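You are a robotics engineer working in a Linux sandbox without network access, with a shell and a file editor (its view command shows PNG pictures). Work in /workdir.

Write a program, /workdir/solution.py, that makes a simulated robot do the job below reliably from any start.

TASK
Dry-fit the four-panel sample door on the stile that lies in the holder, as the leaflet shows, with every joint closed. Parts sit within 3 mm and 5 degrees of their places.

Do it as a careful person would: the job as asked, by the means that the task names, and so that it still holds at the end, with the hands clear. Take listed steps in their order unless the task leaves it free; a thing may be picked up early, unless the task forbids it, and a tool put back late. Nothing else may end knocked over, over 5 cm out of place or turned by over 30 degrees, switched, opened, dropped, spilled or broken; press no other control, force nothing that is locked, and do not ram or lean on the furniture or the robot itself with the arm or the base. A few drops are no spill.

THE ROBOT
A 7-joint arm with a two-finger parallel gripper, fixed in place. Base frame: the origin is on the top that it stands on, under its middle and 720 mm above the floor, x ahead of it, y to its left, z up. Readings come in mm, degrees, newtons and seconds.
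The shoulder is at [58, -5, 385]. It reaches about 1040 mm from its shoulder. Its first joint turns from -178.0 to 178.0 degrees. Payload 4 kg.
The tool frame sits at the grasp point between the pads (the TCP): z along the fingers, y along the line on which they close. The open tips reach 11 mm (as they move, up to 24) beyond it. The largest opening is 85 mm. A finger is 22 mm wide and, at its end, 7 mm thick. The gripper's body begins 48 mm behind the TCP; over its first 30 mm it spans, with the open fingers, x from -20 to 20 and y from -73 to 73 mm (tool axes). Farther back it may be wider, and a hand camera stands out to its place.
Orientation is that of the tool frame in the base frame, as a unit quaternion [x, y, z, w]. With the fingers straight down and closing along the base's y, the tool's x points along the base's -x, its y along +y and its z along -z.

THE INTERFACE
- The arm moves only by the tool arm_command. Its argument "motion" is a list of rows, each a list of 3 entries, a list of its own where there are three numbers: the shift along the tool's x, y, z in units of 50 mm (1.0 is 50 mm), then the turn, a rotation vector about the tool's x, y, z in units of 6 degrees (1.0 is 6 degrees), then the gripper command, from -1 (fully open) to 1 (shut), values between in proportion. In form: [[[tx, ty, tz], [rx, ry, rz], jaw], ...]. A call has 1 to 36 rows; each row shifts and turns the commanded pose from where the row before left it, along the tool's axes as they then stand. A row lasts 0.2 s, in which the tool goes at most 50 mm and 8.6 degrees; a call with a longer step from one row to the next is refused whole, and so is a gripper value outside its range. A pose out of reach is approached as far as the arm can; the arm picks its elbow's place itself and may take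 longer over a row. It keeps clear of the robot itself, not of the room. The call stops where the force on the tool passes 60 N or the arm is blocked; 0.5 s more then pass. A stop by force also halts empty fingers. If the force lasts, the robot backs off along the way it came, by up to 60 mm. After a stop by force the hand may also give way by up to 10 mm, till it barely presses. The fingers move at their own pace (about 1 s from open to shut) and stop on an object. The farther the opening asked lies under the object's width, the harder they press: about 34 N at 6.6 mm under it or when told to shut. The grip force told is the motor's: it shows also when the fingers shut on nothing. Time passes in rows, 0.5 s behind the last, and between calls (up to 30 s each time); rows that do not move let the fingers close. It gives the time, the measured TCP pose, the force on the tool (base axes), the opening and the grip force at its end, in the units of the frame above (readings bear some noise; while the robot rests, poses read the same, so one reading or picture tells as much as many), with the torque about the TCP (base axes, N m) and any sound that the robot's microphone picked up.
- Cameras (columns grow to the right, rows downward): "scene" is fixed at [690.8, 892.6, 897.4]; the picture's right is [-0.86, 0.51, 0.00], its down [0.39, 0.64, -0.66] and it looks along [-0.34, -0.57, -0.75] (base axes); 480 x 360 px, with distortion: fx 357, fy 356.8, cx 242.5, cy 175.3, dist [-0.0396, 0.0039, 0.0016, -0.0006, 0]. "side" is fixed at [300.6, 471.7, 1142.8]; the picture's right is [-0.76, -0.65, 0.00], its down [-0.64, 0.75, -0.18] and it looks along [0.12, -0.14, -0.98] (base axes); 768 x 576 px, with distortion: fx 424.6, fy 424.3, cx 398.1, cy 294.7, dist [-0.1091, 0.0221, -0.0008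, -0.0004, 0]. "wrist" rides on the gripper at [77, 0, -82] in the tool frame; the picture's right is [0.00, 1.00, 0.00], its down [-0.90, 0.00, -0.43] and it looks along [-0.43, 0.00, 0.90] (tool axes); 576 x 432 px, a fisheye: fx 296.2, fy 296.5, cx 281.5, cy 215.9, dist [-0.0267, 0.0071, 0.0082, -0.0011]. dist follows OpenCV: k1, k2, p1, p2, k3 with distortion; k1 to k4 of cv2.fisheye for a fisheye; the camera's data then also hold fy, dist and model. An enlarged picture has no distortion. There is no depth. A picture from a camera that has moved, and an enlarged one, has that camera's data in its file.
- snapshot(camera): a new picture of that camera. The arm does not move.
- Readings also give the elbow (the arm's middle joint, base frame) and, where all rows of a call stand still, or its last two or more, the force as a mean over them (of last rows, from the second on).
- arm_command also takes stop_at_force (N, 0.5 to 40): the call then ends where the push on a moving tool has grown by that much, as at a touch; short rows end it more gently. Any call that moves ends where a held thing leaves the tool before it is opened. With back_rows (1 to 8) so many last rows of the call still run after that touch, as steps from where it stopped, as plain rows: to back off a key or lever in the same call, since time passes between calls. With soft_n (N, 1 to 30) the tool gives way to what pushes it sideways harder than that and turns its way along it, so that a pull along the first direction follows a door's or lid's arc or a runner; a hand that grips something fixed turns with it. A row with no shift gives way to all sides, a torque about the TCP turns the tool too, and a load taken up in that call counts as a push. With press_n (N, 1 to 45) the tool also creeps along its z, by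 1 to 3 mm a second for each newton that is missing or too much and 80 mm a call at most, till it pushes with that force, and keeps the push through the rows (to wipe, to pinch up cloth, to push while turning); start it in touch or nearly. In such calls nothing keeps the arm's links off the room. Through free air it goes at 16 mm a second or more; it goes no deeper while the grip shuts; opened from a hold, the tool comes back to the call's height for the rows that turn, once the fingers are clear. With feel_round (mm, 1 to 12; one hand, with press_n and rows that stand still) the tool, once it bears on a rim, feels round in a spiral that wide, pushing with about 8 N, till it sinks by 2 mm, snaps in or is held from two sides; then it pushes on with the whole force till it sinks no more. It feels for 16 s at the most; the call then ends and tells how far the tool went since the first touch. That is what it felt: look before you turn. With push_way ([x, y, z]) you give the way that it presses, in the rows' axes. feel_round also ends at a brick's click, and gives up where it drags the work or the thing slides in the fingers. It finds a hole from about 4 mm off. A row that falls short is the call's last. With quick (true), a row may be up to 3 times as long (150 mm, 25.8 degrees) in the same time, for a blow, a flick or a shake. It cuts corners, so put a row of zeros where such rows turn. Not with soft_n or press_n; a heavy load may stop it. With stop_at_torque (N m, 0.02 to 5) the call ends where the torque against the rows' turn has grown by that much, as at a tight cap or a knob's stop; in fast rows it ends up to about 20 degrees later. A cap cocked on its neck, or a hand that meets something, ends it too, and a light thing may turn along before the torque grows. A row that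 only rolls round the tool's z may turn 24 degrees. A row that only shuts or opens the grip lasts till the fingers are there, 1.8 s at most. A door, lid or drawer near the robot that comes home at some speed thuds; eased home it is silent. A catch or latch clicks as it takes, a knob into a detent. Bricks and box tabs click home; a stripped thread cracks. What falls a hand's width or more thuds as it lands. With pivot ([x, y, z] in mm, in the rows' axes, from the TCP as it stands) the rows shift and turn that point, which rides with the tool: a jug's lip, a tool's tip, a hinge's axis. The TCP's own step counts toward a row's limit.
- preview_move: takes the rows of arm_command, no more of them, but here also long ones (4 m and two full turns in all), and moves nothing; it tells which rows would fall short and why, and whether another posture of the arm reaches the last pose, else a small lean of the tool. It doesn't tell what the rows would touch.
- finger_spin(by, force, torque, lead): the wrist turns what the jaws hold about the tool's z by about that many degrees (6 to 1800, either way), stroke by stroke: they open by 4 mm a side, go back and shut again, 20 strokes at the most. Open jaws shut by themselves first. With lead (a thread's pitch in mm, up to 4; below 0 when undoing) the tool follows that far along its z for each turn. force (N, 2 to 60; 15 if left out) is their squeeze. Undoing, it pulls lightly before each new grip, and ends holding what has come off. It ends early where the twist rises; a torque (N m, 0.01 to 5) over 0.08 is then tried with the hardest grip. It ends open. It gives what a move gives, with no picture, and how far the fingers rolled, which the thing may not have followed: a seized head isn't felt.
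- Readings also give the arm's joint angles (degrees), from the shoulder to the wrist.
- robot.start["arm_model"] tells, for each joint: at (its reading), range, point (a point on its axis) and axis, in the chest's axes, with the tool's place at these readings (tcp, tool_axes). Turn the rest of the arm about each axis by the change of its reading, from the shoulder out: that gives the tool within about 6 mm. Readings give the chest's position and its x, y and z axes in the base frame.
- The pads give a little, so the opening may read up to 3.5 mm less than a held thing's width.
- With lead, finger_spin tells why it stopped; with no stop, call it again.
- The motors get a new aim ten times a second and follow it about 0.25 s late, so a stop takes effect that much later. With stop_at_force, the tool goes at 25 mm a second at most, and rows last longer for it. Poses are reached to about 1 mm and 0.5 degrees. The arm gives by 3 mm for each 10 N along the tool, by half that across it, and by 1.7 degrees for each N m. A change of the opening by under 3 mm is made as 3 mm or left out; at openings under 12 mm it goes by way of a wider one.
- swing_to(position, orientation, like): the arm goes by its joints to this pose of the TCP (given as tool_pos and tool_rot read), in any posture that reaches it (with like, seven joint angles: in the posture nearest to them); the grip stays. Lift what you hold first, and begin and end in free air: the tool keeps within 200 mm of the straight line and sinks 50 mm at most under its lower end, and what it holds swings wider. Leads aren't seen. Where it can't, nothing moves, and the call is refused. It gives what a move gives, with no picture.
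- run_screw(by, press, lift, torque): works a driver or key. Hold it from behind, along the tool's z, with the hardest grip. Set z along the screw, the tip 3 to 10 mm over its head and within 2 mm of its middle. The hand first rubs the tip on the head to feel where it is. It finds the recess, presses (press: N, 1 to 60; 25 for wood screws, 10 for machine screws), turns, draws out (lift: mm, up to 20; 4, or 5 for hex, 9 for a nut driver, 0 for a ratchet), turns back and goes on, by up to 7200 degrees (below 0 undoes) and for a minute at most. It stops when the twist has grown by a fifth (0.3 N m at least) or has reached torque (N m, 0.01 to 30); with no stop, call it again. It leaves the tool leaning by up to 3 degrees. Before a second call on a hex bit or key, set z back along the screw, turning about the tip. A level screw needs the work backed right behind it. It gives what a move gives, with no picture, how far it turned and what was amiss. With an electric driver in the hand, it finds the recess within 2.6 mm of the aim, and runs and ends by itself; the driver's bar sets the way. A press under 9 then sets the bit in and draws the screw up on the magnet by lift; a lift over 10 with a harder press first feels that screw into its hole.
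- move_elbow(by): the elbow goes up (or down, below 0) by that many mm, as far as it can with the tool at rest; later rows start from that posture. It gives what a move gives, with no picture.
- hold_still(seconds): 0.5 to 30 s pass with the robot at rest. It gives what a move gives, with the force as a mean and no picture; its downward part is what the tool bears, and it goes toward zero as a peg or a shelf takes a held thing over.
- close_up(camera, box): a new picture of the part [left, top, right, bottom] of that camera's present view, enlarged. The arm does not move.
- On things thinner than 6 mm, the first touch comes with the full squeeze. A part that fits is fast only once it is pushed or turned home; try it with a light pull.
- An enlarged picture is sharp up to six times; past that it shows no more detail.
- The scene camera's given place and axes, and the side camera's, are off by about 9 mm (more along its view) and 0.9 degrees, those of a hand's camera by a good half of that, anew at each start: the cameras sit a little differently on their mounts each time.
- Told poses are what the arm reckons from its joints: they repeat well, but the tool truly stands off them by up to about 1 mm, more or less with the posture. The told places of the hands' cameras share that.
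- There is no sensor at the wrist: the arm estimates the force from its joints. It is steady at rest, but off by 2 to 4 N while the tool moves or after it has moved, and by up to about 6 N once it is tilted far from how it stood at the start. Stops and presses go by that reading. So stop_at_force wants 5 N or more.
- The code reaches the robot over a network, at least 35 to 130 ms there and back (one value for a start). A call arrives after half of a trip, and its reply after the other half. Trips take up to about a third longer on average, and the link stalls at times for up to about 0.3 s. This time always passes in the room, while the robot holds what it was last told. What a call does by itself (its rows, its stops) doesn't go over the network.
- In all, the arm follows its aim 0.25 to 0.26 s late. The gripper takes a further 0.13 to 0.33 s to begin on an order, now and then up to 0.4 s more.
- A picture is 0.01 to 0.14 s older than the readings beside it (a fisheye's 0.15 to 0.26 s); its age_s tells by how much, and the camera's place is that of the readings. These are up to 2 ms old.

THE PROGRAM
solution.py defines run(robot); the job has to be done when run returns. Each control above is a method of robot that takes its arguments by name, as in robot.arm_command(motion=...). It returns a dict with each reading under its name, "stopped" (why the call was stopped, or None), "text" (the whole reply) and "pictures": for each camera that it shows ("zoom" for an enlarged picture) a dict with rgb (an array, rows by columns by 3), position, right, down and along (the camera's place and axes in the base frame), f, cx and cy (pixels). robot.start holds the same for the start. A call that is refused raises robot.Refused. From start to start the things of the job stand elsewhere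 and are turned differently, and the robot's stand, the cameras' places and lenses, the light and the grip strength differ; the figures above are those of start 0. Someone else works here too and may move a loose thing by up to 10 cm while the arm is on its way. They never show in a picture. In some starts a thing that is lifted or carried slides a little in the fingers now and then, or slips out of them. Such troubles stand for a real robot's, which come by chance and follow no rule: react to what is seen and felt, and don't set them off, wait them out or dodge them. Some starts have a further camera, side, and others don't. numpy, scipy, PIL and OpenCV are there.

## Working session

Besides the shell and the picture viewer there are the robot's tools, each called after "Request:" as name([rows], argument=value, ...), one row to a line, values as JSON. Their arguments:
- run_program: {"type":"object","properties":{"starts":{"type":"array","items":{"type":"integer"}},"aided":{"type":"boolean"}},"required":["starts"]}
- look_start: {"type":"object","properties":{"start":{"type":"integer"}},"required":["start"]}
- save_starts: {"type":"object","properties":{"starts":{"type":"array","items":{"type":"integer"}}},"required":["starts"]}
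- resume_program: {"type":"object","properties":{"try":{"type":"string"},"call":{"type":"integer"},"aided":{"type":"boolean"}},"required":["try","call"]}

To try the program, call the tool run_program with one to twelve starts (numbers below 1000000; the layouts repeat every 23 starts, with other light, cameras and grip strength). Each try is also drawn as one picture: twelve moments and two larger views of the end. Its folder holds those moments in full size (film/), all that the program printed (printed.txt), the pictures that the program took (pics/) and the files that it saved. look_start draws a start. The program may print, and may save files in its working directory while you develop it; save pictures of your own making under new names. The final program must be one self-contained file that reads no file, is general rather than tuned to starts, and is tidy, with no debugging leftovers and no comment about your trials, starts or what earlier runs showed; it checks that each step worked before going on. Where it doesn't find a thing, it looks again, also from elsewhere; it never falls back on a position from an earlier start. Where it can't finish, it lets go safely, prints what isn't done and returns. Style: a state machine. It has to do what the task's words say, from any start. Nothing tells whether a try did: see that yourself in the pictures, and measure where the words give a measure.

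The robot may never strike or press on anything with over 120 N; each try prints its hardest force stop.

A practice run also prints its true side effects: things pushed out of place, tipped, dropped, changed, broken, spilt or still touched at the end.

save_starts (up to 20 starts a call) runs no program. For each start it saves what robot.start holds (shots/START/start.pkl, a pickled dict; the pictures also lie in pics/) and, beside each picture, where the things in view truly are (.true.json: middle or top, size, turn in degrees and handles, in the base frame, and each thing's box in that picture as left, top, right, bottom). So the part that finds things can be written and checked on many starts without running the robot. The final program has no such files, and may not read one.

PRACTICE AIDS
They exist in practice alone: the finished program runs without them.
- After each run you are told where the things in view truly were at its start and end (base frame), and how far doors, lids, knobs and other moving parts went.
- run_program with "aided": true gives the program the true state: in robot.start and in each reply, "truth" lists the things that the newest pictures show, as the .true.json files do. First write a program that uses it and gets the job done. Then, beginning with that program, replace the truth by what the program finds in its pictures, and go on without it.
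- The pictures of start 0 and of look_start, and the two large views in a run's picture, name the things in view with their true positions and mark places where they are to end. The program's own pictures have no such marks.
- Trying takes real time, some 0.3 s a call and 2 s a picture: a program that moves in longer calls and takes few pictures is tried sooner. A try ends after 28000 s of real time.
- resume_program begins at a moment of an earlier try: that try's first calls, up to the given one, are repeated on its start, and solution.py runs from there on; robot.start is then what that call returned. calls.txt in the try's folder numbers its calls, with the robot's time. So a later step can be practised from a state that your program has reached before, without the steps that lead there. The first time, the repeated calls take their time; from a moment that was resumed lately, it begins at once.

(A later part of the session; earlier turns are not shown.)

```bash
cd /workdir && sed -n 1,420p solution.py
```

```text
"""Dry-fit the four-panel sample door on the stile that lies in the holder.

The order is the leaflet's: three rails, two panels, two muntins, two more panels, the top stile.
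Things are found by fitting the edges of their shapes to pictures. Each part is looked at before
it is taken, again in the fingers and once more in the door, where an open joint is pressed home.
A part that has fallen is searched for, turned upright in stages and fitted.

Job, at the end of the file, is the state machine.
"""

import collections
import dataclasses
import enum
import functools
import itertools
import operator

import cv2
import numpy as np
from scipy.ndimage import gaussian_filter
from scipy.optimize import least_squares, linear_sum_assignment
from scipy.spatial import ConvexHull, cKDTree
from scipy.spatial.transform import Rotation


# ----------------------------------------------------------------------------
# Rigid poses: 4 x 4 matrices, in millimetres and degrees
# ----------------------------------------------------------------------------

def pose_of(position=(0, 0, 0), turn=(0, 0, 0)):
    """The pose with this position and rotation vector."""
    pose = np.eye(4)
    pose[:3, :3] = Rotation.from_rotvec(np.radians(turn)).as_matrix()
    pose[:3, 3] = position
    return pose


def shift(x=0.0, y=0.0, z=0.0):
    return pose_of((x, y, z))


def spin(x=0.0, y=0.0, z=0.0):
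    return pose_of(turn=(x, y, z))


def twist_of(pose):
    """Position and rotation vector of a pose, as six numbers."""
    return np.r_[pose[:3, 3], np.degrees(Rotation.from_matrix(pose[:3, :3]).as_rotvec())]


def from_twist(twist):
    return pose_of(twist[:3], twist[3:])


def inverse(pose):
    return np.linalg.inv(pose)


def between(a, b):
    """The twist that takes pose a to pose b, in the axes of a."""
    return twist_of(inverse(a) @ b)


def apply(pose, points):
    return np.asarray(points, float) @ pose[:3, :3].T + pose[:3, 3]


def yaw_of(pose):
    return np.degrees(np.arctan2(pose[1, 0], pose[0, 0]))


def opposed(a, b):
    """Whether the x axes of two poses run against each other."""
    return a[:3, 0] @ b[:3, 0] < 0


def wrap(angle):
    return (angle + 180.0) % 360.0 - 180.0


def norm(vectors):
    return np.linalg.norm(vectors, axis=-1)


def raised(pose, by):
    return shift(z=by) @ pose


def at_height(pose, z):
    return raised(pose, z - pose[2, 3])


def tilt_of(tool):
    """How far the fingers are from pointing straight down."""
    return np.degrees(np.arccos(np.clip(-tool[2, 2], -1, 1)))


def withdrawn(tool, by):
    """The tool moved back as nearly upward as keeps the fingers in their planes."""
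    way = np.array([0, 0, 1]) - tool[2, 1] * tool[:3, 1]
    return shift(*(by * way / norm(way))) @ tool


def hand_down(yaw, lean=0.0):
    """Fingers down, camera toward yaw; a positive lean tips the hand away from its camera."""
    return spin(z=yaw) @ spin(y=-lean) @ spin(x=180)


# ----------------------------------------------------------------------------
# Shapes: unions of convex solids. Every part has x along the door, y through
# it and z up, about its own middle.
# ----------------------------------------------------------------------------

class Shape:
    """Convex solids, each given by its corners, with sample points along the outer edges."""

    def __init__(self, solids, spacing=2.0):
        self.solids, planes = solids, []
        for corners in solids:
            faces = ConvexHull(corners).equations
            planes.append(faces[np.unique(faces.round(4) + 0.0, axis=0, return_index=True)[1]])
        self.planes = np.vstack(planes)
        self.starts = np.cumsum([0] + [len(p) for p in planes[:-1]])
        self.low, self.high = np.vstack(solids).min(0), np.vstack(solids).max(0)
        edges = []
        for corners, faces in zip(solids, planes):
            on = np.abs(corners @ faces[:, :3].T + faces[:, 3]) < 1e-3
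            for i, j in itertools.combinations(range(len(corners)), 2):
                if (on[i] & on[j]).sum() == 2:
                    edges.append(self.edge(corners[i], corners[j], faces[on[i] & on[j], :3], spacing))
        self.points, self.tangents, self.faces = map(np.concatenate, zip(*edges))
        self.lines = np.repeat(np.arange(len(edges)), [len(e[0]) for e in edges])

    def edge(self, a, b, faces, spacing):
        """Points, tangents and face normals where this edge is not buried in another solid."""
        count = round(norm(b - a) / spacing - 0.4)
        points = a + (b - a) * (np.arange(count)[:, None] + 0.5) / max(count, 1)
        for mix in ((1, -0.2), (-0.2, 1)):
            points = points[~self.holds(points + 0.05 * np.dot(mix, faces))]
        count = len(points)
        return points, np.tile((b - a) / norm(b - a), (count, 1)), np.tile(faces, (count, 1, 1))

    def distance(self, points):
        """About how far outside the solid each point lies; below zero inside."""
        heights = points @ self.planes[:, :3].T + self.planes[:, 3]
        return np.maximum.reduceat(heights, self.starts, axis=1).min(1)

    def holds(self, points):
        return self.distance(points) < 0

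    def hides(self, eye, points, margin):
        """Which points this solid hides from the eye (both in its own frame)."""
        heights = points @ self.planes[:, :3].T + self.planes[:, 3] - margin
        rates = (eye - points) @ self.planes[:, :3].T
        rates[np.abs(rates) < 1e-9] = 1e-9
        crossing = -heights / rates
        enters = np.maximum.reduceat(np.where(rates < 0, crossing, 0), self.starts, axis=1)
        leaves = np.minimum.reduceat(np.where(rates > 0, crossing, 1), self.starts, axis=1)
        return (leaves > enters).any(1)

    def above(self, z):
        """Keep only the edges above this height."""
        keep = self.points[:, 2] > z
        self.points, self.tangents = self.points[keep], self.tangents[keep]
        self.faces, self.lines = self.faces[keep], self.lines[keep]
        return self

    def corners(self):
        return box(*np.column_stack([self.low, self.high]).ravel())

    def nearby(self, points, within):
        """Those of the points that lie near its box."""
        return points[((points > self.low - within) & (points < self.high + within)).all(1)]

    def body(self, count):
        """Points strewn evenly through it."""
        points = np.random.default_rng(0).uniform(self.low, self.high, (8 * count, 3))
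        return points[self.holds(points)][:count]


def assembly(things, spacing=2.0):
    """One shape made of some (shape, pose) things."""
    return Shape([apply(pose, solid) for shape, pose in things for solid in shape.solids], spacing)


def clearance(shape, pose, things, most=10.0):
    """About how far a shape stays from the nearest of some (shape, pose) things."""
    for other, place in things:
        relative = inverse(place) @ pose
        for solid, points in ((other, apply(relative, shape.points)),
                              (shape, apply(inverse(relative), other.points[::2]))):
            most = solid.distance(solid.nearby(points, most)).min(initial=most)
        if most < 0:
            break
    return most


class Relief:
    """How high things stand over each place of the bench, with a margin round them."""

    CELL, HALF, MARGIN = 5.0, 1500.0, 15.0

    def __init__(self, things):
        heights = np.zeros((round(2 * self.HALF / self.CELL),) * 2, np.float32)
        solids = [apply(pose, solid) for shape, pose in things for solid in shape.solids]
        for solid in sorted(solids, key=lambda corners: corners[:, 2].max()):
            cv2.fillConvexPoly(heights, cv2.convexHull(self.cells(solid)), solid[:, 2].max())
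        self.heights = cv2.dilate(heights, np.ones((9, 9))) + self.MARGIN

    def cells(self, points):
        return np.rint((points[:, :2] + self.HALF) / self.CELL).astype(np.int32)

    def lift(self, points, floor=0.0):
        """By how much the points have to rise to pass over everything and over the floor."""
        columns, rows = self.cells(points).T
        return max(0.0, (np.maximum(self.heights[rows, columns], floor) - points[:, 2]).max())


def box(x0, x1, y0, y1, z0, z1):
    return np.array(list(itertools.product((x0, x1), (y0, y1), (z0, z1))), float)


def slab(length, width, z0, z1, x=0.0, y=0.0):
    return box(x - length / 2, x + length / 2, y - width / 2, y + width / 2, z0, z1)


def tenon(length, height, x=0.0):
    """A tongue with chamfered upper and lower ends."""
    half, cut = height / 2, 2 * CHAMFER
    return np.vstack([slab(length, TONGUE, LEAD_IN - half, half - LEAD_IN, x),
                      slab(length - cut, TONGUE - cut, -half, half, x)])


THICK = 26.0            # of stiles, rails and muntins
GROOVE = 7.6            # width of the grooves
GROOVE_DEPTH = 8.0
TONGUE = 7.0            # thickness of tenons and panel rims
CHAMFER = 1.25          # width of the chamfers on tenons and rims
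LEAD_IN = 2.1           # length of a tenon's chamfer
TENON = 24.3            # length of a rail's tenons
RAIL = 140.0            # a rail from shoulder to shoulder
STILE_LENGTH = 424.0
STILE_HEIGHT = 40.0
STILE_TOP = 52.0        # top of the stile in the holder
RAIL_WIDTH = {"wide": 60.0, "lock": 50.0, "narrow": 40.0}
RAIL_PLACE = {"wide": -170.0, "lock": -15.0, "narrow": 180.0}
BAY_WIDTH = {"short": 100.0, "long": 150.0}
BAY_PLACE = {"short": -90.0, "long": 85.0}
PANEL_HEIGHT = 70.5
MUNTIN_HEIGHT = 30.0
BLOCK_SLOTS = (-100, 0, 100)
STAND_SLOTS = (-90, -30, 30, 90)
SLOT_FLOOR, SLOT_TOP = 12.0, 20.0
HAND_CAMERA = (77.0, 0.0, -82.0)


def cheeks(length, height):
    return [slab(length, (THICK - GROOVE) / 2, -height / 2, height / 2, y=side * (THICK + GROOVE) / 4)
            for side in (-1, 1)]


def stile_shape():
    ends = [-STILE_LENGTH / 2, STILE_LENGTH / 2]
    ends[1:1] = [x + side * (RAIL_WIDTH[name] / 2 - 8.8)
                 for name, x in RAIL_PLACE.items() for side in (-1, 1)]
    tops = (20, -6, 12, -6, 12, -6, 20)
    core = [box(a, b, -GROOVE / 2, GROOVE / 2, -20, top) for a, b, top in zip(ends, ends[1:], tops)]
    return Shape(cheeks(STILE_LENGTH, STILE_HEIGHT) + core).above(6)


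def top_stile_shape():
    """The stile with its groove down."""
    run = STILE_LENGTH - 42
    plugs = [slab(21, GROOVE, -20, GROOVE_DEPTH - 20, side * (run + 21) / 2) for side in (-1, 1)]
    return Shape(cheeks(STILE_LENGTH, STILE_HEIGHT) + [slab(STILE_LENGTH, GROOVE, GROOVE_DEPTH - 20, 20)] + plugs)


def rail_shape(name):
    half = RAIL_WIDTH[name] / 2
    left = -half if name == "wide" else GROOVE_DEPTH - half
    right = half if name == "narrow" else half - GROOVE_DEPTH
    core = box(left, right, -GROOVE / 2, GROOVE / 2, -RAIL / 2, RAIL / 2)
    return Shape(cheeks(2 * half, RAIL) + [core, tenon(2 * half - 18, RAIL + 2 * TENON)])


def muntin_shape(bay):
    body, core = BAY_WIDTH[bay] - 2, MUNTIN_HEIGHT - 2 * GROOVE_DEPTH
    stubs = [tenon(7.0, core, side * (body + 7) / 2) for side in (-1, 1)]
    return Shape(cheeks(body, MUNTIN_HEIGHT) + [slab(body, GROOVE, -core / 2, core / 2)] + stubs)


def panel_shape(bay):
    def layer(inset, thickness):
        half = PANEL_HEIGHT / 2 - inset
        return slab(BAY_WIDTH[bay] + 14 - 2 * inset, thickness, -half, half)

    return Shape([np.vstack([layer(0, TONGUE - 2 * CHAMFER), layer(1.5, TONGUE)]),
                  np.vstack([layer(9.6, TONGUE), layer(21, 16)])])


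def finger_reach(opening):
    """How far the finger tips reach beyond the TCP."""
    return float(np.interp(opening, (0, 26, 50, 70, 85), (24, 23.5, 20.5, 16, 11)))


@functools.cache
def hand_shape(opening, with_camera=True):
    """The gripper with its camera in the tool frame, about as it takes up room."""
    half, tip = opening / 2, finger_reach(opening)
    knuckle = float(np.interp(opening, (0, 40, 85), (63, 67, 73)))
    solids = [slab(40, 76, -100, -48)]
    if with_camera:
        solids += [slab(76, 90, -330, -95), box(-50, -25, -18, 18, -120, -80),
                   box(66, 101, -18, 18, -110, -80), box(30, 88, -46, 46, -170, -135)]
    for side in (-1, 1):
        solids.append(np.vstack([slab(23, 7.5, tip - 40, tip, y=side * (half + 3.75)),
                                 slab(23, 11, tip - 40, tip - 30, y=side * (half + 5.5))]))
        solids.append(np.vstack([slab(38, 20, tip - 44, tip - 36, y=side * (half + 10)),
                                 slab(38, 60, -85, -62, y=side * (knuckle - 30))]))
    return Shape(solids, spacing=6.0)


STILE = stile_shape()
TOP_STILE = top_stile_shape()
RAILS = {name: rail_shape(name) for name in RAIL_WIDTH}
STANDING_RAILS = [(RAILS[name], shift(x, 0, (STILE_HEIGHT + RAIL) / 2)) for name, x in RAIL_PLACE.items()]
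RAIL_TOPS = assembly(STANDING_RAILS).above(130)
FRAME = assembly(STANDING_RAILS + [(STILE, np.eye(4))]).above(6)
MUNTINS = {bay: muntin_shape(bay) for bay in BAY_WIDTH}
PANELS = {bay: panel_shape(bay) for bay in BAY_WIDTH}
HOLDER = Shape([slab(470, 100, 0, 12)]
               + [slab(22, 67, 12, 36, x=s * 224) for s in (-1, 1)]
               + [slab(89, 20, 12, 36, x=s * 145.5, y=t * 23.5) for s in (-1, 1) for t in (-1, 1)])
STILE_IN_HOLDER = assembly([(STILE, np.eye(4)), (HOLDER, shift(z=STILE_HEIGHT / 2 - STILE_TOP))])
BLOCK = Shape([slab(100, 270, 0, 34)])
STAND = Shape([slab(130, 220, 0, SLOT_FLOOR)]
              + [slab(130, 7, SLOT_FLOOR, SLOT_TOP, y=y + s * 8) for y in STAND_SLOTS for s in (-1, 1)])
LEAFLET = Shape([np.vstack([slab(420, 193, 0, 1), slab(420, 2, 264, 265, y=95.5)])], spacing=6.0)
COLUMN = Shape([slab(130, 130, 0, 270)], spacing=30.0)
ROBOT_PLATE = Shape([box(-95, 125, -122, 207, 0, 100)], spacing=6.0)
ROBOT_POSTS = Shape([slab(96, 96, 100, 440, x=60), slab(70, 70, 100, 900, -50, 165)], spacing=6.0)


# ----------------------------------------------------------------------------
# Vision: fitting the edges of known shapes to pictures
# ----------------------------------------------------------------------------

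class View:
    """A picture with its lens, its pose and the solids that may block its sight."""

    def __init__(self, picture):
        self.rgb = np.asarray(picture["rgb"], np.float32)
        axes = np.column_stack([picture["right"], picture["down"], picture["along"]])
        self.pose = self.told = pose_of(picture["position"], np.degrees(Rotation.from_matrix(axes).as_rotvec()))
        self.focal = np.array([picture["f"], picture.get("fy", picture["f"])], float)
        self.centre = np.array([picture["cx"], picture["cy"]], float)
        self.model, self.dist = picture.get("model"), picture.get("dist")
        self.size = np.array(self.rgb.shape[1::-1])
        self.hand = None
        self.blockers = []
        self.blurred = {}
        self.unblocked = None

    def project(self, points):
        """Pixels of points in the base frame; far outside for those out of sight."""
        p = apply(inverse(self.pose), points)
        flat = p[..., :2] / np.maximum(p[..., 2:], 1e-3)
        r = np.maximum(norm(flat), 1e-9)[..., None]
        if self.model == "fisheye":
            angle = np.arctan(r)
            flat = flat / r * angle * np.polyval([*self.dist[::-1], 1], angle ** 2)
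        elif self.model == "radial":
            k1, k2, p1, p2, k3 = self.dist
            x, y, rr = flat[..., :1], flat[..., 1:], np.minimum(r * r, 4)
            flat = flat * np.polyval([k3, k2, k1, 1], rr) + np.concatenate(
                [2 * p1 * x * y + p2 * (rr + 2 * x * x), p1 * (rr + 2 * y * y) + 2 * p2 * x * y], -1)
        return np.where(r < 2.2, flat * self.focal + self.centre, -1e4)

    def shows(self, pixels, margin=3):
        return ((pixels > margin) & (pixels < self.size - 1 - margin)).all(-1)

    def sees(self, points, blockers):
        seen = self.shows(self.project(points))
        for shape, pose, margin in blockers + self.blockers:
            local = inverse(pose)
            seen[seen] = ~shape.hides(apply(local, self.pose[:3, 3]), apply(local, points[seen]),
                                      margin)
        return seen

    def frame(self, points, margin):
        """The box for an enlarged picture that holds those of the points that are in sight."""
        pixels = self.project(points[self.sees(points, [])])
        if not len(pixels):
            return [0, 0, *self.size.tolist()]
        low, high = pixels.min(0) - margin, pixels.max(0) + margin
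        half = np.clip((high - low) / 2, self.size[0] / 12, self.size / 2)
        middle = np.clip((low + high) / 2, half, self.size - half)
        return np.r_[middle - half, middle + half].round().tolist()

    def clear(self):
        """The pixels that none of the blockers covers."""
        if self.unblocked is None:
            covered = np.zeros(self.rgb.shape[:2], np.uint8)
            for shape, pose, _ in self.blockers:
                for solid in shape.solids:
                    rim = (solid[:, None] + solid) / 2
                    pixels = self.project(apply(pose, rim.reshape(-1, 3)))
                    pixels = pixels[pixels[:, 0] > -1e3].astype(np.int32)
                    if len(pixels):
                        cv2.fillConvexPoly(covered, cv2.convexHull(pixels), 1)
            self.unblocked = cv2.dilate(covered, np.ones((13, 13))) == 0
        return self.unblocked

    def sample(self, pixels, blur):
        if blur not in self.blurred:
            self.blurred[blur] = cv2.GaussianBlur(self.rgb, (0, 0), blur)
        grid = pixels.reshape(len(pixels), -1, 2).astype(np.float32)
        colours = cv2.remap(self.blurred[blur], grid, None, cv2.INTER_LINEAR,
                            borderMode=cv2.BORDER_REPLICATE)
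        return colours.reshape(*pixels.shape[:-1], 3)
```

Request:
run_program(starts=[196,197,198,199,200,201,202,203,204,205,206,207], aided=false)

```text
start 196: the program ran to its end; ended at 988 s after 546 calls; force stops 0; side effects: none; picture: runs/070_start196/film.png
truly, at the start (base frame, mm): door stile middle [360.0, 143.0, 20.0], turned 87.0 degrees; wide door rail middle [152.0, -158.0, 104.0], turned 95.0 degrees; lock rail middle [351.0, -142.0, 104.0], turned 95.0 degrees; narrow door rail middle [252.0, -150.0, 104.0], turned 95.0 degrees; short raised panel middle [359.0, 631.0, 47.0], turned 107.0 degrees; short raised panel middle [244.0, 595.0, 47.0], turned 107.0 degrees; short muntin middle [434.0, 364.0, 15.0], turned 82.0 degrees; long raised panel middle [302.0, 613.0, 47.0], turned 107.0 degrees; long raised panel middle [187.0, 577.0, 47.0], turned 107.0 degrees; long muntin middle [441.0, 165.0, 15.0], turned 92.0 degrees; door stile middle [265.0, 220.0, 32.0], turned 90.0 degrees; leaflet middle [-49.0, 463.0, 133.0], turned 91.0 degrees; panel stand middle [273.0, 604.0, 10.0], turned 107.0 degrees
truly, at the end (base frame, mm): door stile middle [265.0, 220.0, 212.0], turned 90.0 degrees; wide door rail middle [265.0, 50.0, 122.0], turned 90.0 degrees; lock rail middle [265.0, 206.0, 122.0], turned 90.0 degrees; narrow door rail middle [265.0, 401.0, 122.0], turned 90.0 degrees; short raised panel middle [265.0, 129.0, 164.0], turned -90.0 degrees; short raised panel middle [265.0, 130.0, 79.0], turned -90.0 degrees; short muntin middle [265.0, 130.0, 122.0], turned 90.0 degrees; long raised panel middle [265.0, 305.0, 164.0], turned 90.0 degrees; long raised panel middle [265.0, 306.0, 79.0], turned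 90.0 degrees; long muntin middle [265.0, 306.0, 122.0], turned 90.0 degrees; door stile middle [265.0, 221.0, 32.0], turned 90.0 degrees
The door is fitted, with every joint closed.

start 197: the program ran to its end; ended at 1449 s after 720 calls; force stops 0; side effects: none; picture: runs/070_start197/film.png
truly, at the start (base frame, mm): door stile middle [377.0, 279.0, 20.0], turned 91.0 degrees; wide door rail middle [210.0, -42.0, 104.0], turned 58.0 degrees; lock rail middle [380.0, -149.0, 104.0], turned 58.0 degrees; narrow door rail middle [295.0, -96.0, 104.0], turned 58.0 degrees; short raised panel middle [349.0, 687.0, 47.0], turned 120.0 degrees; short raised panel middle [245.0, 627.0, 47.0], turned 120.0 degrees; short muntin middle [441.0, 361.0, 15.0], turned 82.0 degrees; long raised panel middle [297.0, 657.0, 47.0], turned 120.0 degrees; long raised panel middle [194.0, 597.0, 47.0], turned 120.0 degrees; long muntin middle [434.0, 178.0, 15.0], turned 96.0 degrees; door stile middle [265.0, 270.0, 32.0], turned 90.0 degrees; rail block middle [295.0, -96.0, 17.0], turned 58.0 degrees
truly, at the end (base frame, mm): door stile middle [266.0, 270.0, 212.0], turned 90.0 degrees; wide door rail middle [265.0, 100.0, 122.0], turned 90.0 degrees; lock rail middle [265.0, 255.0, 122.0], turned 90.0 degrees; narrow door rail middle [266.0, 450.0, 122.0], turned 90.0 degrees; short raised panel middle [265.0, 181.0, 79.0], turned -90.0 degrees; short raised panel middle [265.0, 180.0, 164.0], turned -90.0 degrees; short muntin middle [265.0, 180.0, 122.0], turned 90.0 degrees; long raised panel middle [265.0, 355.0, 164.0], turned -90.0 degrees; long raised panel middle [266.0, 356.0, 79.0], turned -90.0 degrees; long muntin middle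 [265.0, 356.0, 122.0], turned 90.0 degrees; door stile middle [265.0, 270.0, 32.0], turned 90.0 degrees
GRASP: the arm stopped short: stopped in row 9: the held thing left the tool; the commanded pose is now the measured one
The door is fitted, with every joint closed.

start 198: the program ran to its end; ended at 1122 s after 601 calls; force stops 0; side effects: none; picture: runs/070_start198/film.png
truly, at the start (base frame, mm): door stile middle [358.0, 236.0, 20.0], turned 88.0 degrees; wide door rail middle [211.0, -116.0, 104.0], turned 107.0 degrees; lock rail middle [402.0, -56.0, 104.0], turned 107.0 degrees; narrow door rail middle [307.0, -86.0, 104.0], turned 107.0 degrees; short raised panel middle [330.0, 613.0, 47.0], turned 60.0 degrees; short raised panel middle [226.0, 673.0, 47.0], turned 60.0 degrees; short muntin middle [443.0, 441.0, 15.0], turned 89.0 degrees; long raised panel middle [278.0, 643.0, 47.0], turned 60.0 degrees; long raised panel middle [174.0, 703.0, 47.0], turned 60.0 degrees; long muntin middle [420.0, 173.0, 15.0], turned 92.0 degrees; door stile middle [265.0, 270.0, 32.0], turned 90.0 degrees; leaflet middle [-34.0, 570.0, 133.0], turned 94.0 degrees; panel stand middle [252.0, 658.0, 10.0], turned 60.0 degrees
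truly, at the end (base frame, mm): door stile middle [265.0, 270.0, 212.0], turned 90.0 degrees; wide door rail middle [265.0, 100.0, 122.0], turned 90.0 degrees; lock rail middle [265.0, 256.0, 122.0], turned 90.0 degrees; narrow door rail middle [265.0, 451.0, 122.0], turned 90.0 degrees; short raised panel middle [265.0, 180.0, 79.0], turned -90.0 degrees; short raised panel middle [265.0, 180.0, 164.0], turned -90.0 degrees; short muntin middle [265.0, 180.0, 122.0], turned 90.0 degrees; long raised panel middle [265.0, 355.0, 164.0], turned 90.0 degrees; long raised panel middle [265.0, 356.0, 79.0], turned -90.0 degrees; long muntin middle [265.0, 356.0, 122.0], turned 90.0 degrees; door stile middle [265.0, 270.0, 32.0], turned 90.0 degrees
SET_DOWN: the arm stopped short: stopped in row 9: the held thing left the tool; the commanded pose is now the measured one
The door is fitted, with every joint closed.

start 199: the program ran to its end; ended at 1024 s after 587 calls; force stops 0; side effects: none; picture: runs/070_start199/film.png
truly, at the start (base frame, mm): door stile middle [354.0, 298.0, 20.0], turned 91.0 degrees; wide door rail middle [167.0, -73.0, 104.0], turned 83.0 degrees; lock rail middle [366.0, -96.0, 104.0], turned 83.0 degrees; narrow door rail middle [266.0, -84.0, 104.0], turned 83.0 degrees; short raised panel middle [392.0, 653.0, 47.0], turned 92.0 degrees; short raised panel middle [272.0, 649.0, 47.0], turned 92.0 degrees; short muntin middle [425.0, 358.0, 15.0], turned 81.0 degrees; long raised panel middle [332.0, 651.0, 47.0], turned 92.0 degrees; long raised panel middle [212.0, 647.0, 47.0], turned 92.0 degrees; long muntin middle [425.0, 194.0, 15.0], turned 98.0 degrees; door stile middle [265.0, 270.0, 32.0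], turned 90.0 degrees; panel stand middle [302.0, 650.0, 10.0], turned 92.0 degrees
truly, at the end (base frame, mm): door stile middle [265.0, 270.0, 212.0], turned 90.0 degrees; wide door rail middle [265.0, 100.0, 122.0], turned 90.0 degrees; lock rail middle [265.0, 255.0, 122.0], turned 90.0 degrees; narrow door rail middle [265.0, 450.0, 122.0], turned 90.0 degrees; short raised panel middle [265.0, 180.0, 79.0], turned -90.0 degrees; short raised panel middle [265.0, 180.0, 164.0], turned -90.0 degrees; short muntin middle [265.0, 180.0, 122.0], turned 90.0 degrees; long raised panel middle [265.0, 355.0, 79.0], turned -90.0 degrees; long raised panel middle [265.0, 354.0, 164.0], turned 90.0 degrees; long muntin middle [265.0, 356.0, 122.0], turned 90.0 degrees; door stile middle [265.0, 270.0, 32.0], turned 90.0 degrees
GRASP: the hand met something on its way down
The door is fitted, with every joint closed.

start 200: the program ran to its end; ended at 924 s after 510 calls; force stops 0; side effects: none; picture: runs/070_start200/film.png
truly, at the start (base frame, mm): door stile middle [359.0, 266.0, 20.0], turned 93.0 degrees; wide door rail middle [184.0, -48.0, 104.0], turned 94.0 degrees; lock rail middle [384.0, -32.0, 104.0], turned 94.0 degrees; narrow door rail middle [284.0, -40.0, 104.0], turned 94.0 degrees; short raised panel middle [408.0, 574.0, 47.0], turned 69.0 degrees; short raised panel middle [296.0, 618.0, 47.0], turned 69.0 degrees; short muntin middle [437.0, 380.0, 15.0], turned 89.0 degrees; long raised panel middle [352.0, 596.0, 47.0], turned 69.0 degrees; long raised panel middle [240.0, 639.0, 47.0], turned 69.0 degrees; long muntin middle [429.0, 220.0, 15.0], turned 97.0 degrees; door stile middle [265.0, 270.0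, 32.0], turned 90.0 degrees
truly, at the end (base frame, mm): door stile middle [265.0, 270.0, 212.0], turned 90.0 degrees; wide door rail middle [265.0, 100.0, 122.0], turned 90.0 degrees; lock rail middle [265.0, 255.0, 122.0], turned 90.0 degrees; narrow door rail middle [265.0, 450.0, 122.0], turned 90.0 degrees; short raised panel middle [265.0, 180.0, 79.0], turned -90.0 degrees; short raised panel middle [265.0, 181.0, 164.0], turned -90.0 degrees; short muntin middle [265.0, 180.0, 122.0], turned 90.0 degrees; long raised panel middle [265.0, 355.0, 164.0], turned 90.0 degrees; long raised panel middle [265.0, 355.0, 79.0], turned -90.0 degrees; long muntin middle [265.0, 356.0, 122.0], turned 90.0 degrees; door stile middle [265.0, 270.0, 32.0], turned 90.0 degrees
The door is fitted, with every joint closed.

start 201: the program ran to its end; ended at 1042 s after 577 calls; force stops 0; side effects: none; picture: runs/070_start201/film.png
truly, at the start (base frame, mm): door stile middle [353.0, 302.0, 20.0], turned 90.0 degrees; wide door rail middle [168.0, -41.0, 104.0], turned 74.0 degrees; lock rail middle [360.0, -96.0, 104.0], turned 74.0 degrees; narrow door rail middle [264.0, -68.0, 104.0], turned 74.0 degrees; short raised panel middle [362.0, 678.0, 47.0], turned 116.0 degrees; short raised panel middle [254.0, 625.0, 47.0], turned 116.0 degrees; short muntin middle [424.0, 457.0, 15.0], turned 96.0 degrees; long raised panel middle [308.0, 651.0, 47.0], turned 116.0 degrees; long raised panel middle [200.0, 598.0, 47.0], turned 116.0 degrees; long muntin middle [418.0, 231.0, 15.0], turned 76.0 degrees; door stile middle [265.0, 270.0, 32.0], turned 90.0 degrees; leaflet middle [34.0, 518.0, 133.0], turned 92.0 degrees
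truly, at the end (base frame, mm): door stile middle [265.0, 270.0, 212.0], turned 90.0 degrees; wide door rail middle [265.0, 100.0, 122.0], turned 90.0 degrees; lock rail middle [265.0, 255.0, 122.0], turned 90.0 degrees; narrow door rail middle [266.0, 450.0, 122.0], turned 90.0 degrees; short raised panel middle [265.0, 180.0, 79.0], turned -90.0 degrees; short raised panel middle [266.0, 180.0, 164.0], turned -90.0 degrees; short muntin middle [265.0, 181.0, 122.0], turned 90.0 degrees; long raised panel middle [265.0, 355.0, 164.0], turned -90.0 degrees; long raised panel middle [265.0, 355.0, 79.0], turned 90.0 degrees; long muntin middle [265.0, 356.0, 122.0], turned 90.0 degrees; door stile middle [265.0, 270.0, 32.0], turned 90.0 degrees
The door is fitted, with every joint closed.

start 202: the program ran to its end; ended at 1029 s after 585 calls; force stops 0; side effects: none; picture: runs/070_start202/film.png
truly, at the start (base frame, mm): door stile middle [362.0, 281.0, 20.0], turned 89.0 degrees; wide door rail middle [178.0, -59.0, 104.0], turned 68.0 degrees; lock rail middle [363.0, -135.0, 104.0], turned 68.0 degrees; narrow door rail middle [271.0, -97.0, 104.0], turned 68.0 degrees; short raised panel middle [327.0, 591.0, 47.0], turned 91.0 degrees; short raised panel middle [207.0, 588.0, 47.0], turned 91.0 degrees; short muntin middle [442.0, 438.0, 15.0], turned 93.0 degrees; long raised panel middle [267.0, 590.0, 47.0], turned 91.0 degrees; long raised panel middle [147.0, 587.0, 47.0], turned 91.0 degrees; long muntin middle [427.0, 236.0, 15.0], turned 92.0 degrees; door stile middle [265.0, 270.0, 32.0], turned 90.0 degrees; leaflet middle [-34.0, 470.0, 133.0], turned 94.0 degrees; panel stand middle [237.0, 589.0, 10.0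], turned 91.0 degrees
truly, at the end (base frame, mm): door stile middle [266.0, 270.0, 212.0], turned 90.0 degrees; wide door rail middle [265.0, 100.0, 122.0], turned 90.0 degrees; lock rail middle [265.0, 255.0, 122.0], turned 90.0 degrees; narrow door rail middle [266.0, 451.0, 122.0], turned 90.0 degrees; short raised panel middle [265.0, 180.0, 79.0], turned -90.0 degrees; short raised panel middle [266.0, 181.0, 164.0], turned 90.0 degrees; short muntin middle [265.0, 180.0, 122.0], turned 90.0 degrees; long raised panel middle [266.0, 355.0, 164.0], turned 90.0 degrees; long raised panel middle [265.0, 356.0, 79.0], turned -90.0 degrees; long muntin middle [266.0, 356.0, 122.0], turned 90.0 degrees; door stile middle [265.0, 270.0, 32.0], turned 90.0 degrees
The door is fitted, with every joint closed.

start 203: the program ran to its end; ended at 1189 s after 638 calls; force stops 0; side effects: none; picture: runs/070_start203/film.png
truly, at the start (base frame, mm): door stile middle [375.0, 299.0, 20.0], turned 90.0 degrees; wide door rail middle [217.0, -71.0, 104.0], turned 74.0 degrees; lock rail middle [410.0, -125.0, 104.0], turned 74.0 degrees; narrow door rail middle [314.0, -98.0, 104.0], turned 74.0 degrees; short raised panel middle [336.0, 639.0, 47.0], turned 91.0 degrees; short raised panel middle [216.0, 638.0, 47.0], turned 91.0 degrees; short muntin middle [426.0, 405.0, 15.0], turned 82.0 degrees; long raised panel middle [276.0, 639.0, 47.0], turned 91.0 degrees; long raised panel middle [156.0, 637.0, 47.0], turned 91.0 degrees; long muntin middle [428.0, 193.0, 15.0], turned 82.0 degrees; door stile middle [265.0, 270.0, 32.0], turned 90.0 degrees
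truly, at the end (base frame, mm): door stile middle [265.0, 271.0, 212.0], turned 90.0 degrees; wide door rail middle [265.0, 100.0, 122.0], turned 90.0 degrees; lock rail middle [265.0, 255.0, 122.0], turned 90.0 degrees; narrow door rail middle [265.0, 450.0, 122.0], turned 90.0 degrees; short raised panel middle [265.0, 181.0, 164.0], turned -90.0 degrees; short raised panel middle [265.0, 181.0, 79.0], turned -90.0 degrees; short muntin middle [265.0, 180.0, 122.0], turned 90.0 degrees; long raised panel middle [265.0, 356.0, 164.0], turned 90.0 degrees; long raised panel middle [265.0, 356.0, 79.0], turned -90.0 degrees; long muntin middle [265.0, 355.0, 122.0], turned 90.0 degrees; door stile middle [265.0, 270.0, 32.0], turned 90.0 degrees
GRASP: the arm stopped short: stopped in row 7: the held thing left the tool; the commanded pose is now the measured one
The door is fitted, with every joint closed.

start 204: the program ran to its end; ended at 1370 s after 699 calls; force stops 0; side effects: none; picture: runs/070_start204/film.png
truly, at the start (base frame, mm): door stile middle [361.0, 327.0, 20.0], turned 92.0 degrees; wide door rail middle [185.0, -27.0, 104.0], turned 85.0 degrees; lock rail middle [384.0, -43.0, 104.0], turned 85.0 degrees; narrow door rail middle [284.0, -35.0, 104.0], turned 85.0 degrees; short raised panel middle [336.0, 627.0, 47.0], turned 78.0 degrees; short raised panel middle [219.0, 652.0, 47.0], turned 78.0 degrees; short muntin middle [431.0, 437.0, 15.0], turned 79.0 degrees; long raised panel middle [277.0, 640.0, 47.0], turned 78.0 degrees; long raised panel middle [160.0, 665.0, 47.0], turned 78.0 degrees; long muntin middle [425.0, 185.0, 15.0], turned 96.0 degrees; door stile middle [265.0, 270.0, 32.0],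 turned 90.0 degrees
truly, at the end (base frame, mm): door stile middle [265.0, 271.0, 212.0], turned 90.0 degrees; wide door rail middle [265.0, 101.0, 122.0], turned 90.0 degrees; lock rail middle [265.0, 256.0, 122.0], turned 90.0 degrees; narrow door rail middle [265.0, 451.0, 122.0], turned 90.0 degrees; short raised panel middle [265.0, 181.0, 164.0], turned -90.0 degrees; short raised panel middle [265.0, 181.0, 79.0], turned -90.0 degrees; short muntin middle [265.0, 181.0, 122.0], turned 90.0 degrees; long raised panel middle [265.0, 356.0, 164.0], turned 90.0 degrees; long raised panel middle [265.0, 356.0, 79.0], turned -90.0 degrees; long muntin middle [265.0, 356.0, 122.0], turned 90.0 degrees; door stile middle [265.0, 270.0, 32.0], turned 90.0 degrees
CARRY: the arm stopped short: stopped in row 5: the held thing left the tool; the commanded pose is now the measured one
GRASP: the arm stopped short: stopped in row 8: the held thing left the tool; the commanded pose is now the measured one
The door is fitted, with every joint closed.

start 205: the program ran to its end; ended at 1037 s after 565 calls; force stops 0; side effects: none; picture: runs/070_start205/film.png
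truly, at the start (base frame, mm): door stile middle [357.0, 252.0, 20.0], turned 90.0 degrees; wide door rail middle [206.0, -33.0, 104.0], turned 87.0 degrees; lock rail middle [406.0, -44.0, 104.0], turned 87.0 degrees; narrow door rail middle [306.0, -38.0, 104.0], turned 87.0 degrees; short raised panel middle [335.0, 621.0, 47.0], turned 62.0 degrees; short raised panel middle [229.0, 678.0, 47.0], turned 62.0 degrees; short muntin middle [409.0, 321.0, 15.0], turned 86.0 degrees; long raised panel middle [282.0, 650.0, 47.0], turned 62.0 degrees; long raised panel middle [176.0, 707.0, 47.0], turned 62.0 degrees; long muntin middle [415.0, 137.0, 15.0], turned 96.0 degrees; door stile middle [265.0, 270.0, 32.0], turned 90.0 degrees; rail block middle [306.0, -38.0, 17.0], turned 87.0 degrees
truly, at the end (base frame, mm): door stile middle [265.0, 270.0, 212.0], turned 90.0 degrees; wide door rail middle [265.0, 100.0, 122.0], turned 90.0 degrees; lock rail middle [265.0, 255.0, 122.0], turned 90.0 degrees; narrow door rail middle [265.0, 450.0, 122.0], turned 90.0 degrees; short raised panel middle [265.0, 181.0, 164.0], turned -90.0 degrees; short raised panel middle [265.0, 181.0, 79.0], turned -90.0 degrees; short muntin middle [265.0, 181.0, 122.0], turned 90.0 degrees; long raised panel middle [265.0, 356.0, 164.0], turned -90.0 degrees; long raised panel middle [265.0, 355.0, 79.0], turned -90.0 degrees; long muntin middle [265.0, 356.0, 122.0], turned 90.0 degrees; door stile middle [265.0, 270.0, 32.0], turned 90.0 degrees
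The door is fitted, with every joint closed.

start 206: the program ran to its end; ended at 908 s after 504 calls; force stops 0; side effects: none; picture: runs/070_start206/film.png
truly, at the start (base frame, mm): door stile middle [360.0, 216.0, 20.0], turned 88.0 degrees; wide door rail middle [170.0, -187.0, 104.0], turned 117.0 degrees; lock rail middle [349.0, -97.0, 104.0], turned 117.0 degrees; narrow door rail middle [259.0, -142.0, 104.0], turned 117.0 degrees; short raised panel middle [408.0, 574.0, 47.0], turned 77.0 degrees; short raised panel middle [291.0, 602.0, 47.0], turned 77.0 degrees; short muntin middle [433.0, 307.0, 15.0], turned 100.0 degrees; long raised panel middle [350.0, 588.0, 47.0], turned 77.0 degrees; long raised panel middle [233.0, 616.0, 47.0], turned 77.0 degrees; long muntin middle [434.0, 76.0, 15.0], turned 86.0 degrees; door stile middle [265.0, 220.0, 32.0], turned 90.0 degrees; leaflet middle [61.0, 510.0, 133.0], turned 90.0 degrees; panel stand middle [321.0, 595.0, 10.0], turned 77.0 degrees
truly, at the end (base frame, mm): door stile middle [265.0, 221.0, 212.0], turned 90.0 degrees; wide door rail middle [265.0, 51.0, 122.0], turned 90.0 degrees; lock rail middle [265.0, 206.0, 122.0], turned 90.0 degrees; narrow door rail middle [265.0, 401.0, 122.0], turned 90.0 degrees; short raised panel middle [265.0, 131.0, 164.0], turned -90.0 degrees; short raised panel middle [265.0, 131.0, 79.0], turned -90.0 degrees; short muntin middle [265.0, 130.0, 122.0], turned 90.0 degrees; long raised panel middle [265.0, 306.0, 79.0], turned -90.0 degrees; long raised panel middle [265.0, 306.0, 164.0], turned 90.0 degrees; long muntin middle [265.0, 306.0, 122.0], turned 90.0 degrees; door stile middle [265.0, 220.0, 32.0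], turned 90.0 degrees
The door is fitted, with every joint closed.

start 207: the program ran to its end; ended at 919 s after 513 calls; force stops 0; side effects: none; picture: runs/070_start207/film.png
truly, at the start (base frame, mm): door stile middle [368.0, 292.0, 20.0], turned 93.0 degrees; wide door rail middle [223.0, -103.0, 104.0], turned 92.0 degrees; lock rail middle [423.0, -96.0, 104.0], turned 92.0 degrees; narrow door rail middle [323.0, -99.0, 104.0], turned 92.0 degrees; short raised panel middle [395.0, 632.0, 47.0], turned 101.0 degrees; short raised panel middle [277.0, 609.0, 47.0], turned 101.0 degrees; short muntin middle [433.0, 411.0, 15.0], turned 85.0 degrees; long raised panel middle [336.0, 621.0, 47.0], turned 101.0 degrees; long raised panel middle [218.0, 597.0, 47.0], turned 101.0 degrees; long muntin middle [428.0, 190.0, 15.0], turned 95.0 degrees; door stile middle [265.0, 270.0, 32.0], turned 90.0 degrees; rail block middle [323.0, -99.0, 17.0], turned 92.0 degrees
truly, at the end (base frame, mm): door stile middle [265.0, 270.0, 212.0], turned 90.0 degrees; wide door rail middle [265.0, 100.0, 122.0], turned 90.0 degrees; lock rail middle [265.0, 255.0, 122.0], turned 90.0 degrees; narrow door rail middle [265.0, 450.0, 122.0], turned 90.0 degrees; short raised panel middle [265.0, 179.0, 79.0], turned -90.0 degrees; short raised panel middle [265.0, 180.0, 164.0], turned -90.0 degrees; short muntin middle [265.0, 180.0, 122.0], turned 90.0 degrees; long raised panel middle [265.0, 355.0, 164.0], turned -90.0 degrees; long raised panel middle [265.0, 355.0, 79.0], turned 90.0 degrees; long muntin middle [265.0, 355.0, 122.0], turned 90.0 degrees; door stile middle [265.0, 269.0, 32.0], turned 90.0 degrees
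The door is fitted, with every joint closed.
```

View /workdir/runs/070_start204/film.png

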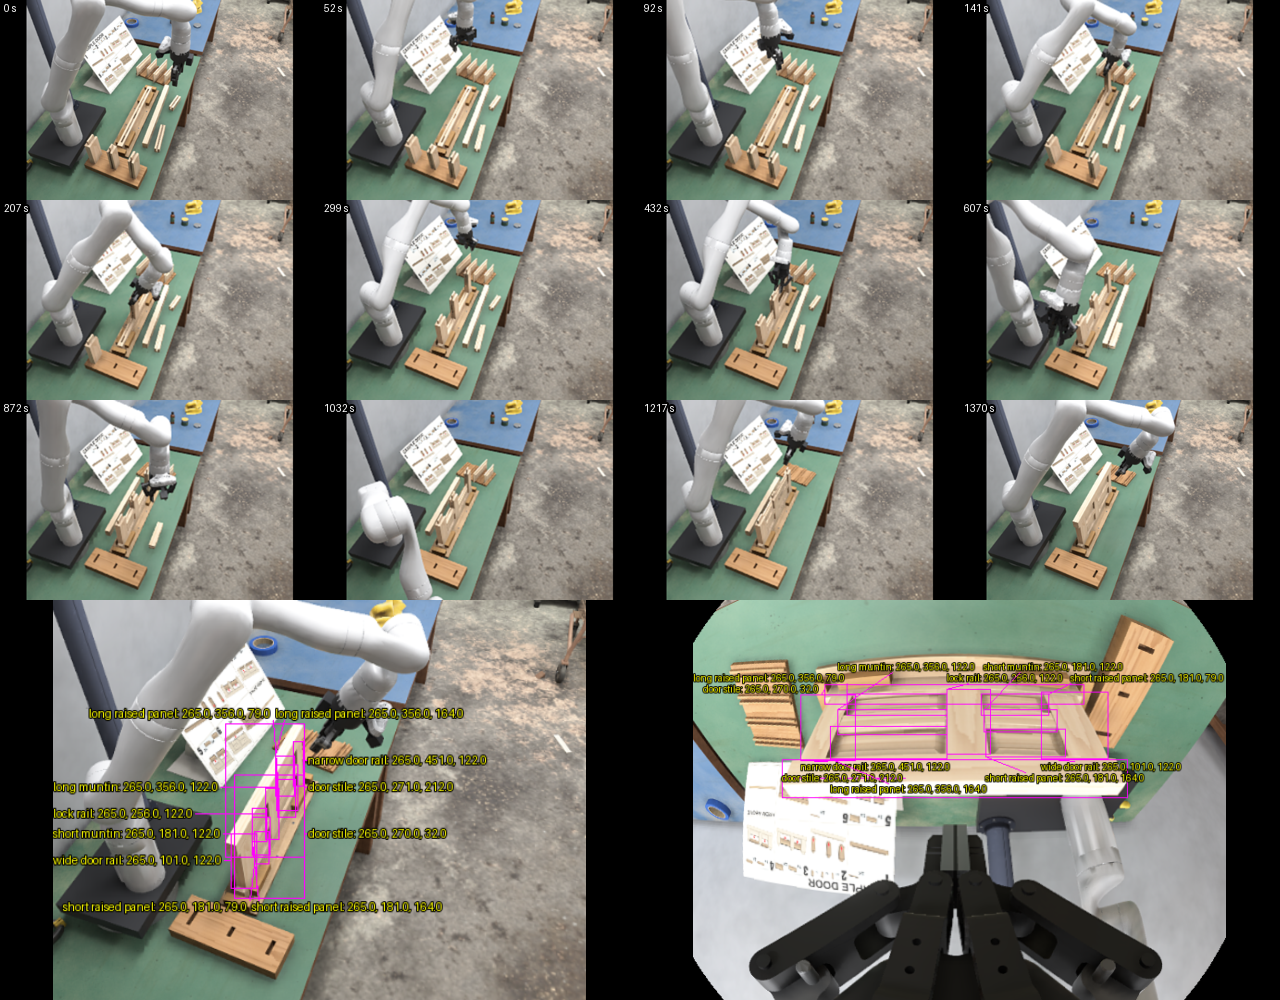

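```bash
cd /workdir && cmp solution.py dev/final_v5.py && echo same; python3 -m py_compile solution.py && echo compiles; echo "--- leftovers"; grep -nEi 'open\(|truth|pickle|imwrite|\.save\(|debug|todo|trial|start [0-9]|run [0-9]|INDUCE|environ|import os' solution.py; echo "--- prints"; grep -n 'print(' solution.py; echo "--- printed"; for d in runs/069_* runs/070_*; do echo "$d: $(tr '\n' '|' < $d/printed.txt | cut -c1-330)"; done
```

```text
same
compiles
--- leftovers
--- prints
1810:                print(f"{state.name}: {trouble}")
1813:        print(f"Not done, still to fit: {left}." if left else "The door is fitted, with every joint closed.")
--- printed
runs/069_start184: CARRY: the arm stopped short: stopped in row 1: the arm was blocked (arm near the robot's body); the commanded pose is now the measured one|The door is fitted, with every joint closed.|
runs/069_start185: The door is fitted, with every joint closed.|
runs/069_start186: The door is fitted, with every joint closed.|
runs/069_start187: The door is fitted, with every joint closed.|
runs/069_start188: The door is fitted, with every joint closed.|
runs/069_start189: The door is fitted, with every joint closed.|
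runs/069_start190: The door is fitted, with every joint closed.|
runs/069_start191: The door is fitted, with every joint closed.|
runs/069_start192: The door is fitted, with every joint closed.|
runs/069_start193: The door is fitted, with every joint closed.|
runs/069_start194: The door is fitted, with every joint closed.|
runs/069_start195: The door is fitted, with every joint closed.|
runs/070_start196: The door is fitted, with every joint closed.|
runs/070_start197: GRASP: the arm stopped short: stopped in row 9: the held thing left the tool; the commanded pose is now the measured one|The door is fitted, with every joint closed.|
runs/070_start198: SET_DOWN: the arm stopped short: stopped in row 9: the held thing left the tool; the commanded pose is now the measured one|The door is fitted, with every joint closed.|
runs/070_start199: GRASP: the hand met something on its way down|The door is fitted, with every joint closed.|
runs/070_start200: The door is fitted, with every joint closed.|
runs/070_start201: The door is fitted, with every joint closed.|
runs/070_start202: The door is fitted, with every joint closed.|
runs/070_start203: GRASP: the arm stopped short: stopped in row 7: the held thing left the tool; the commanded pose is now the measured one|The door is fitted, with every joint closed.|
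runs/070_start204: CARRY: the arm stopped short: stopped in row 5: the held thing left the tool; the commanded pose is now the measured one|GRASP: the arm stopped short: stopped in row 8: the held thing left the tool; the commanded pose is now the measured one|The door is fitted, with every joint closed.|
runs/070_start205: The door is fitted, with every joint closed.|
runs/070_start206: The door is fitted, with every joint closed.|
runs/070_start207: The door is fitted, with every joint closed.|
```

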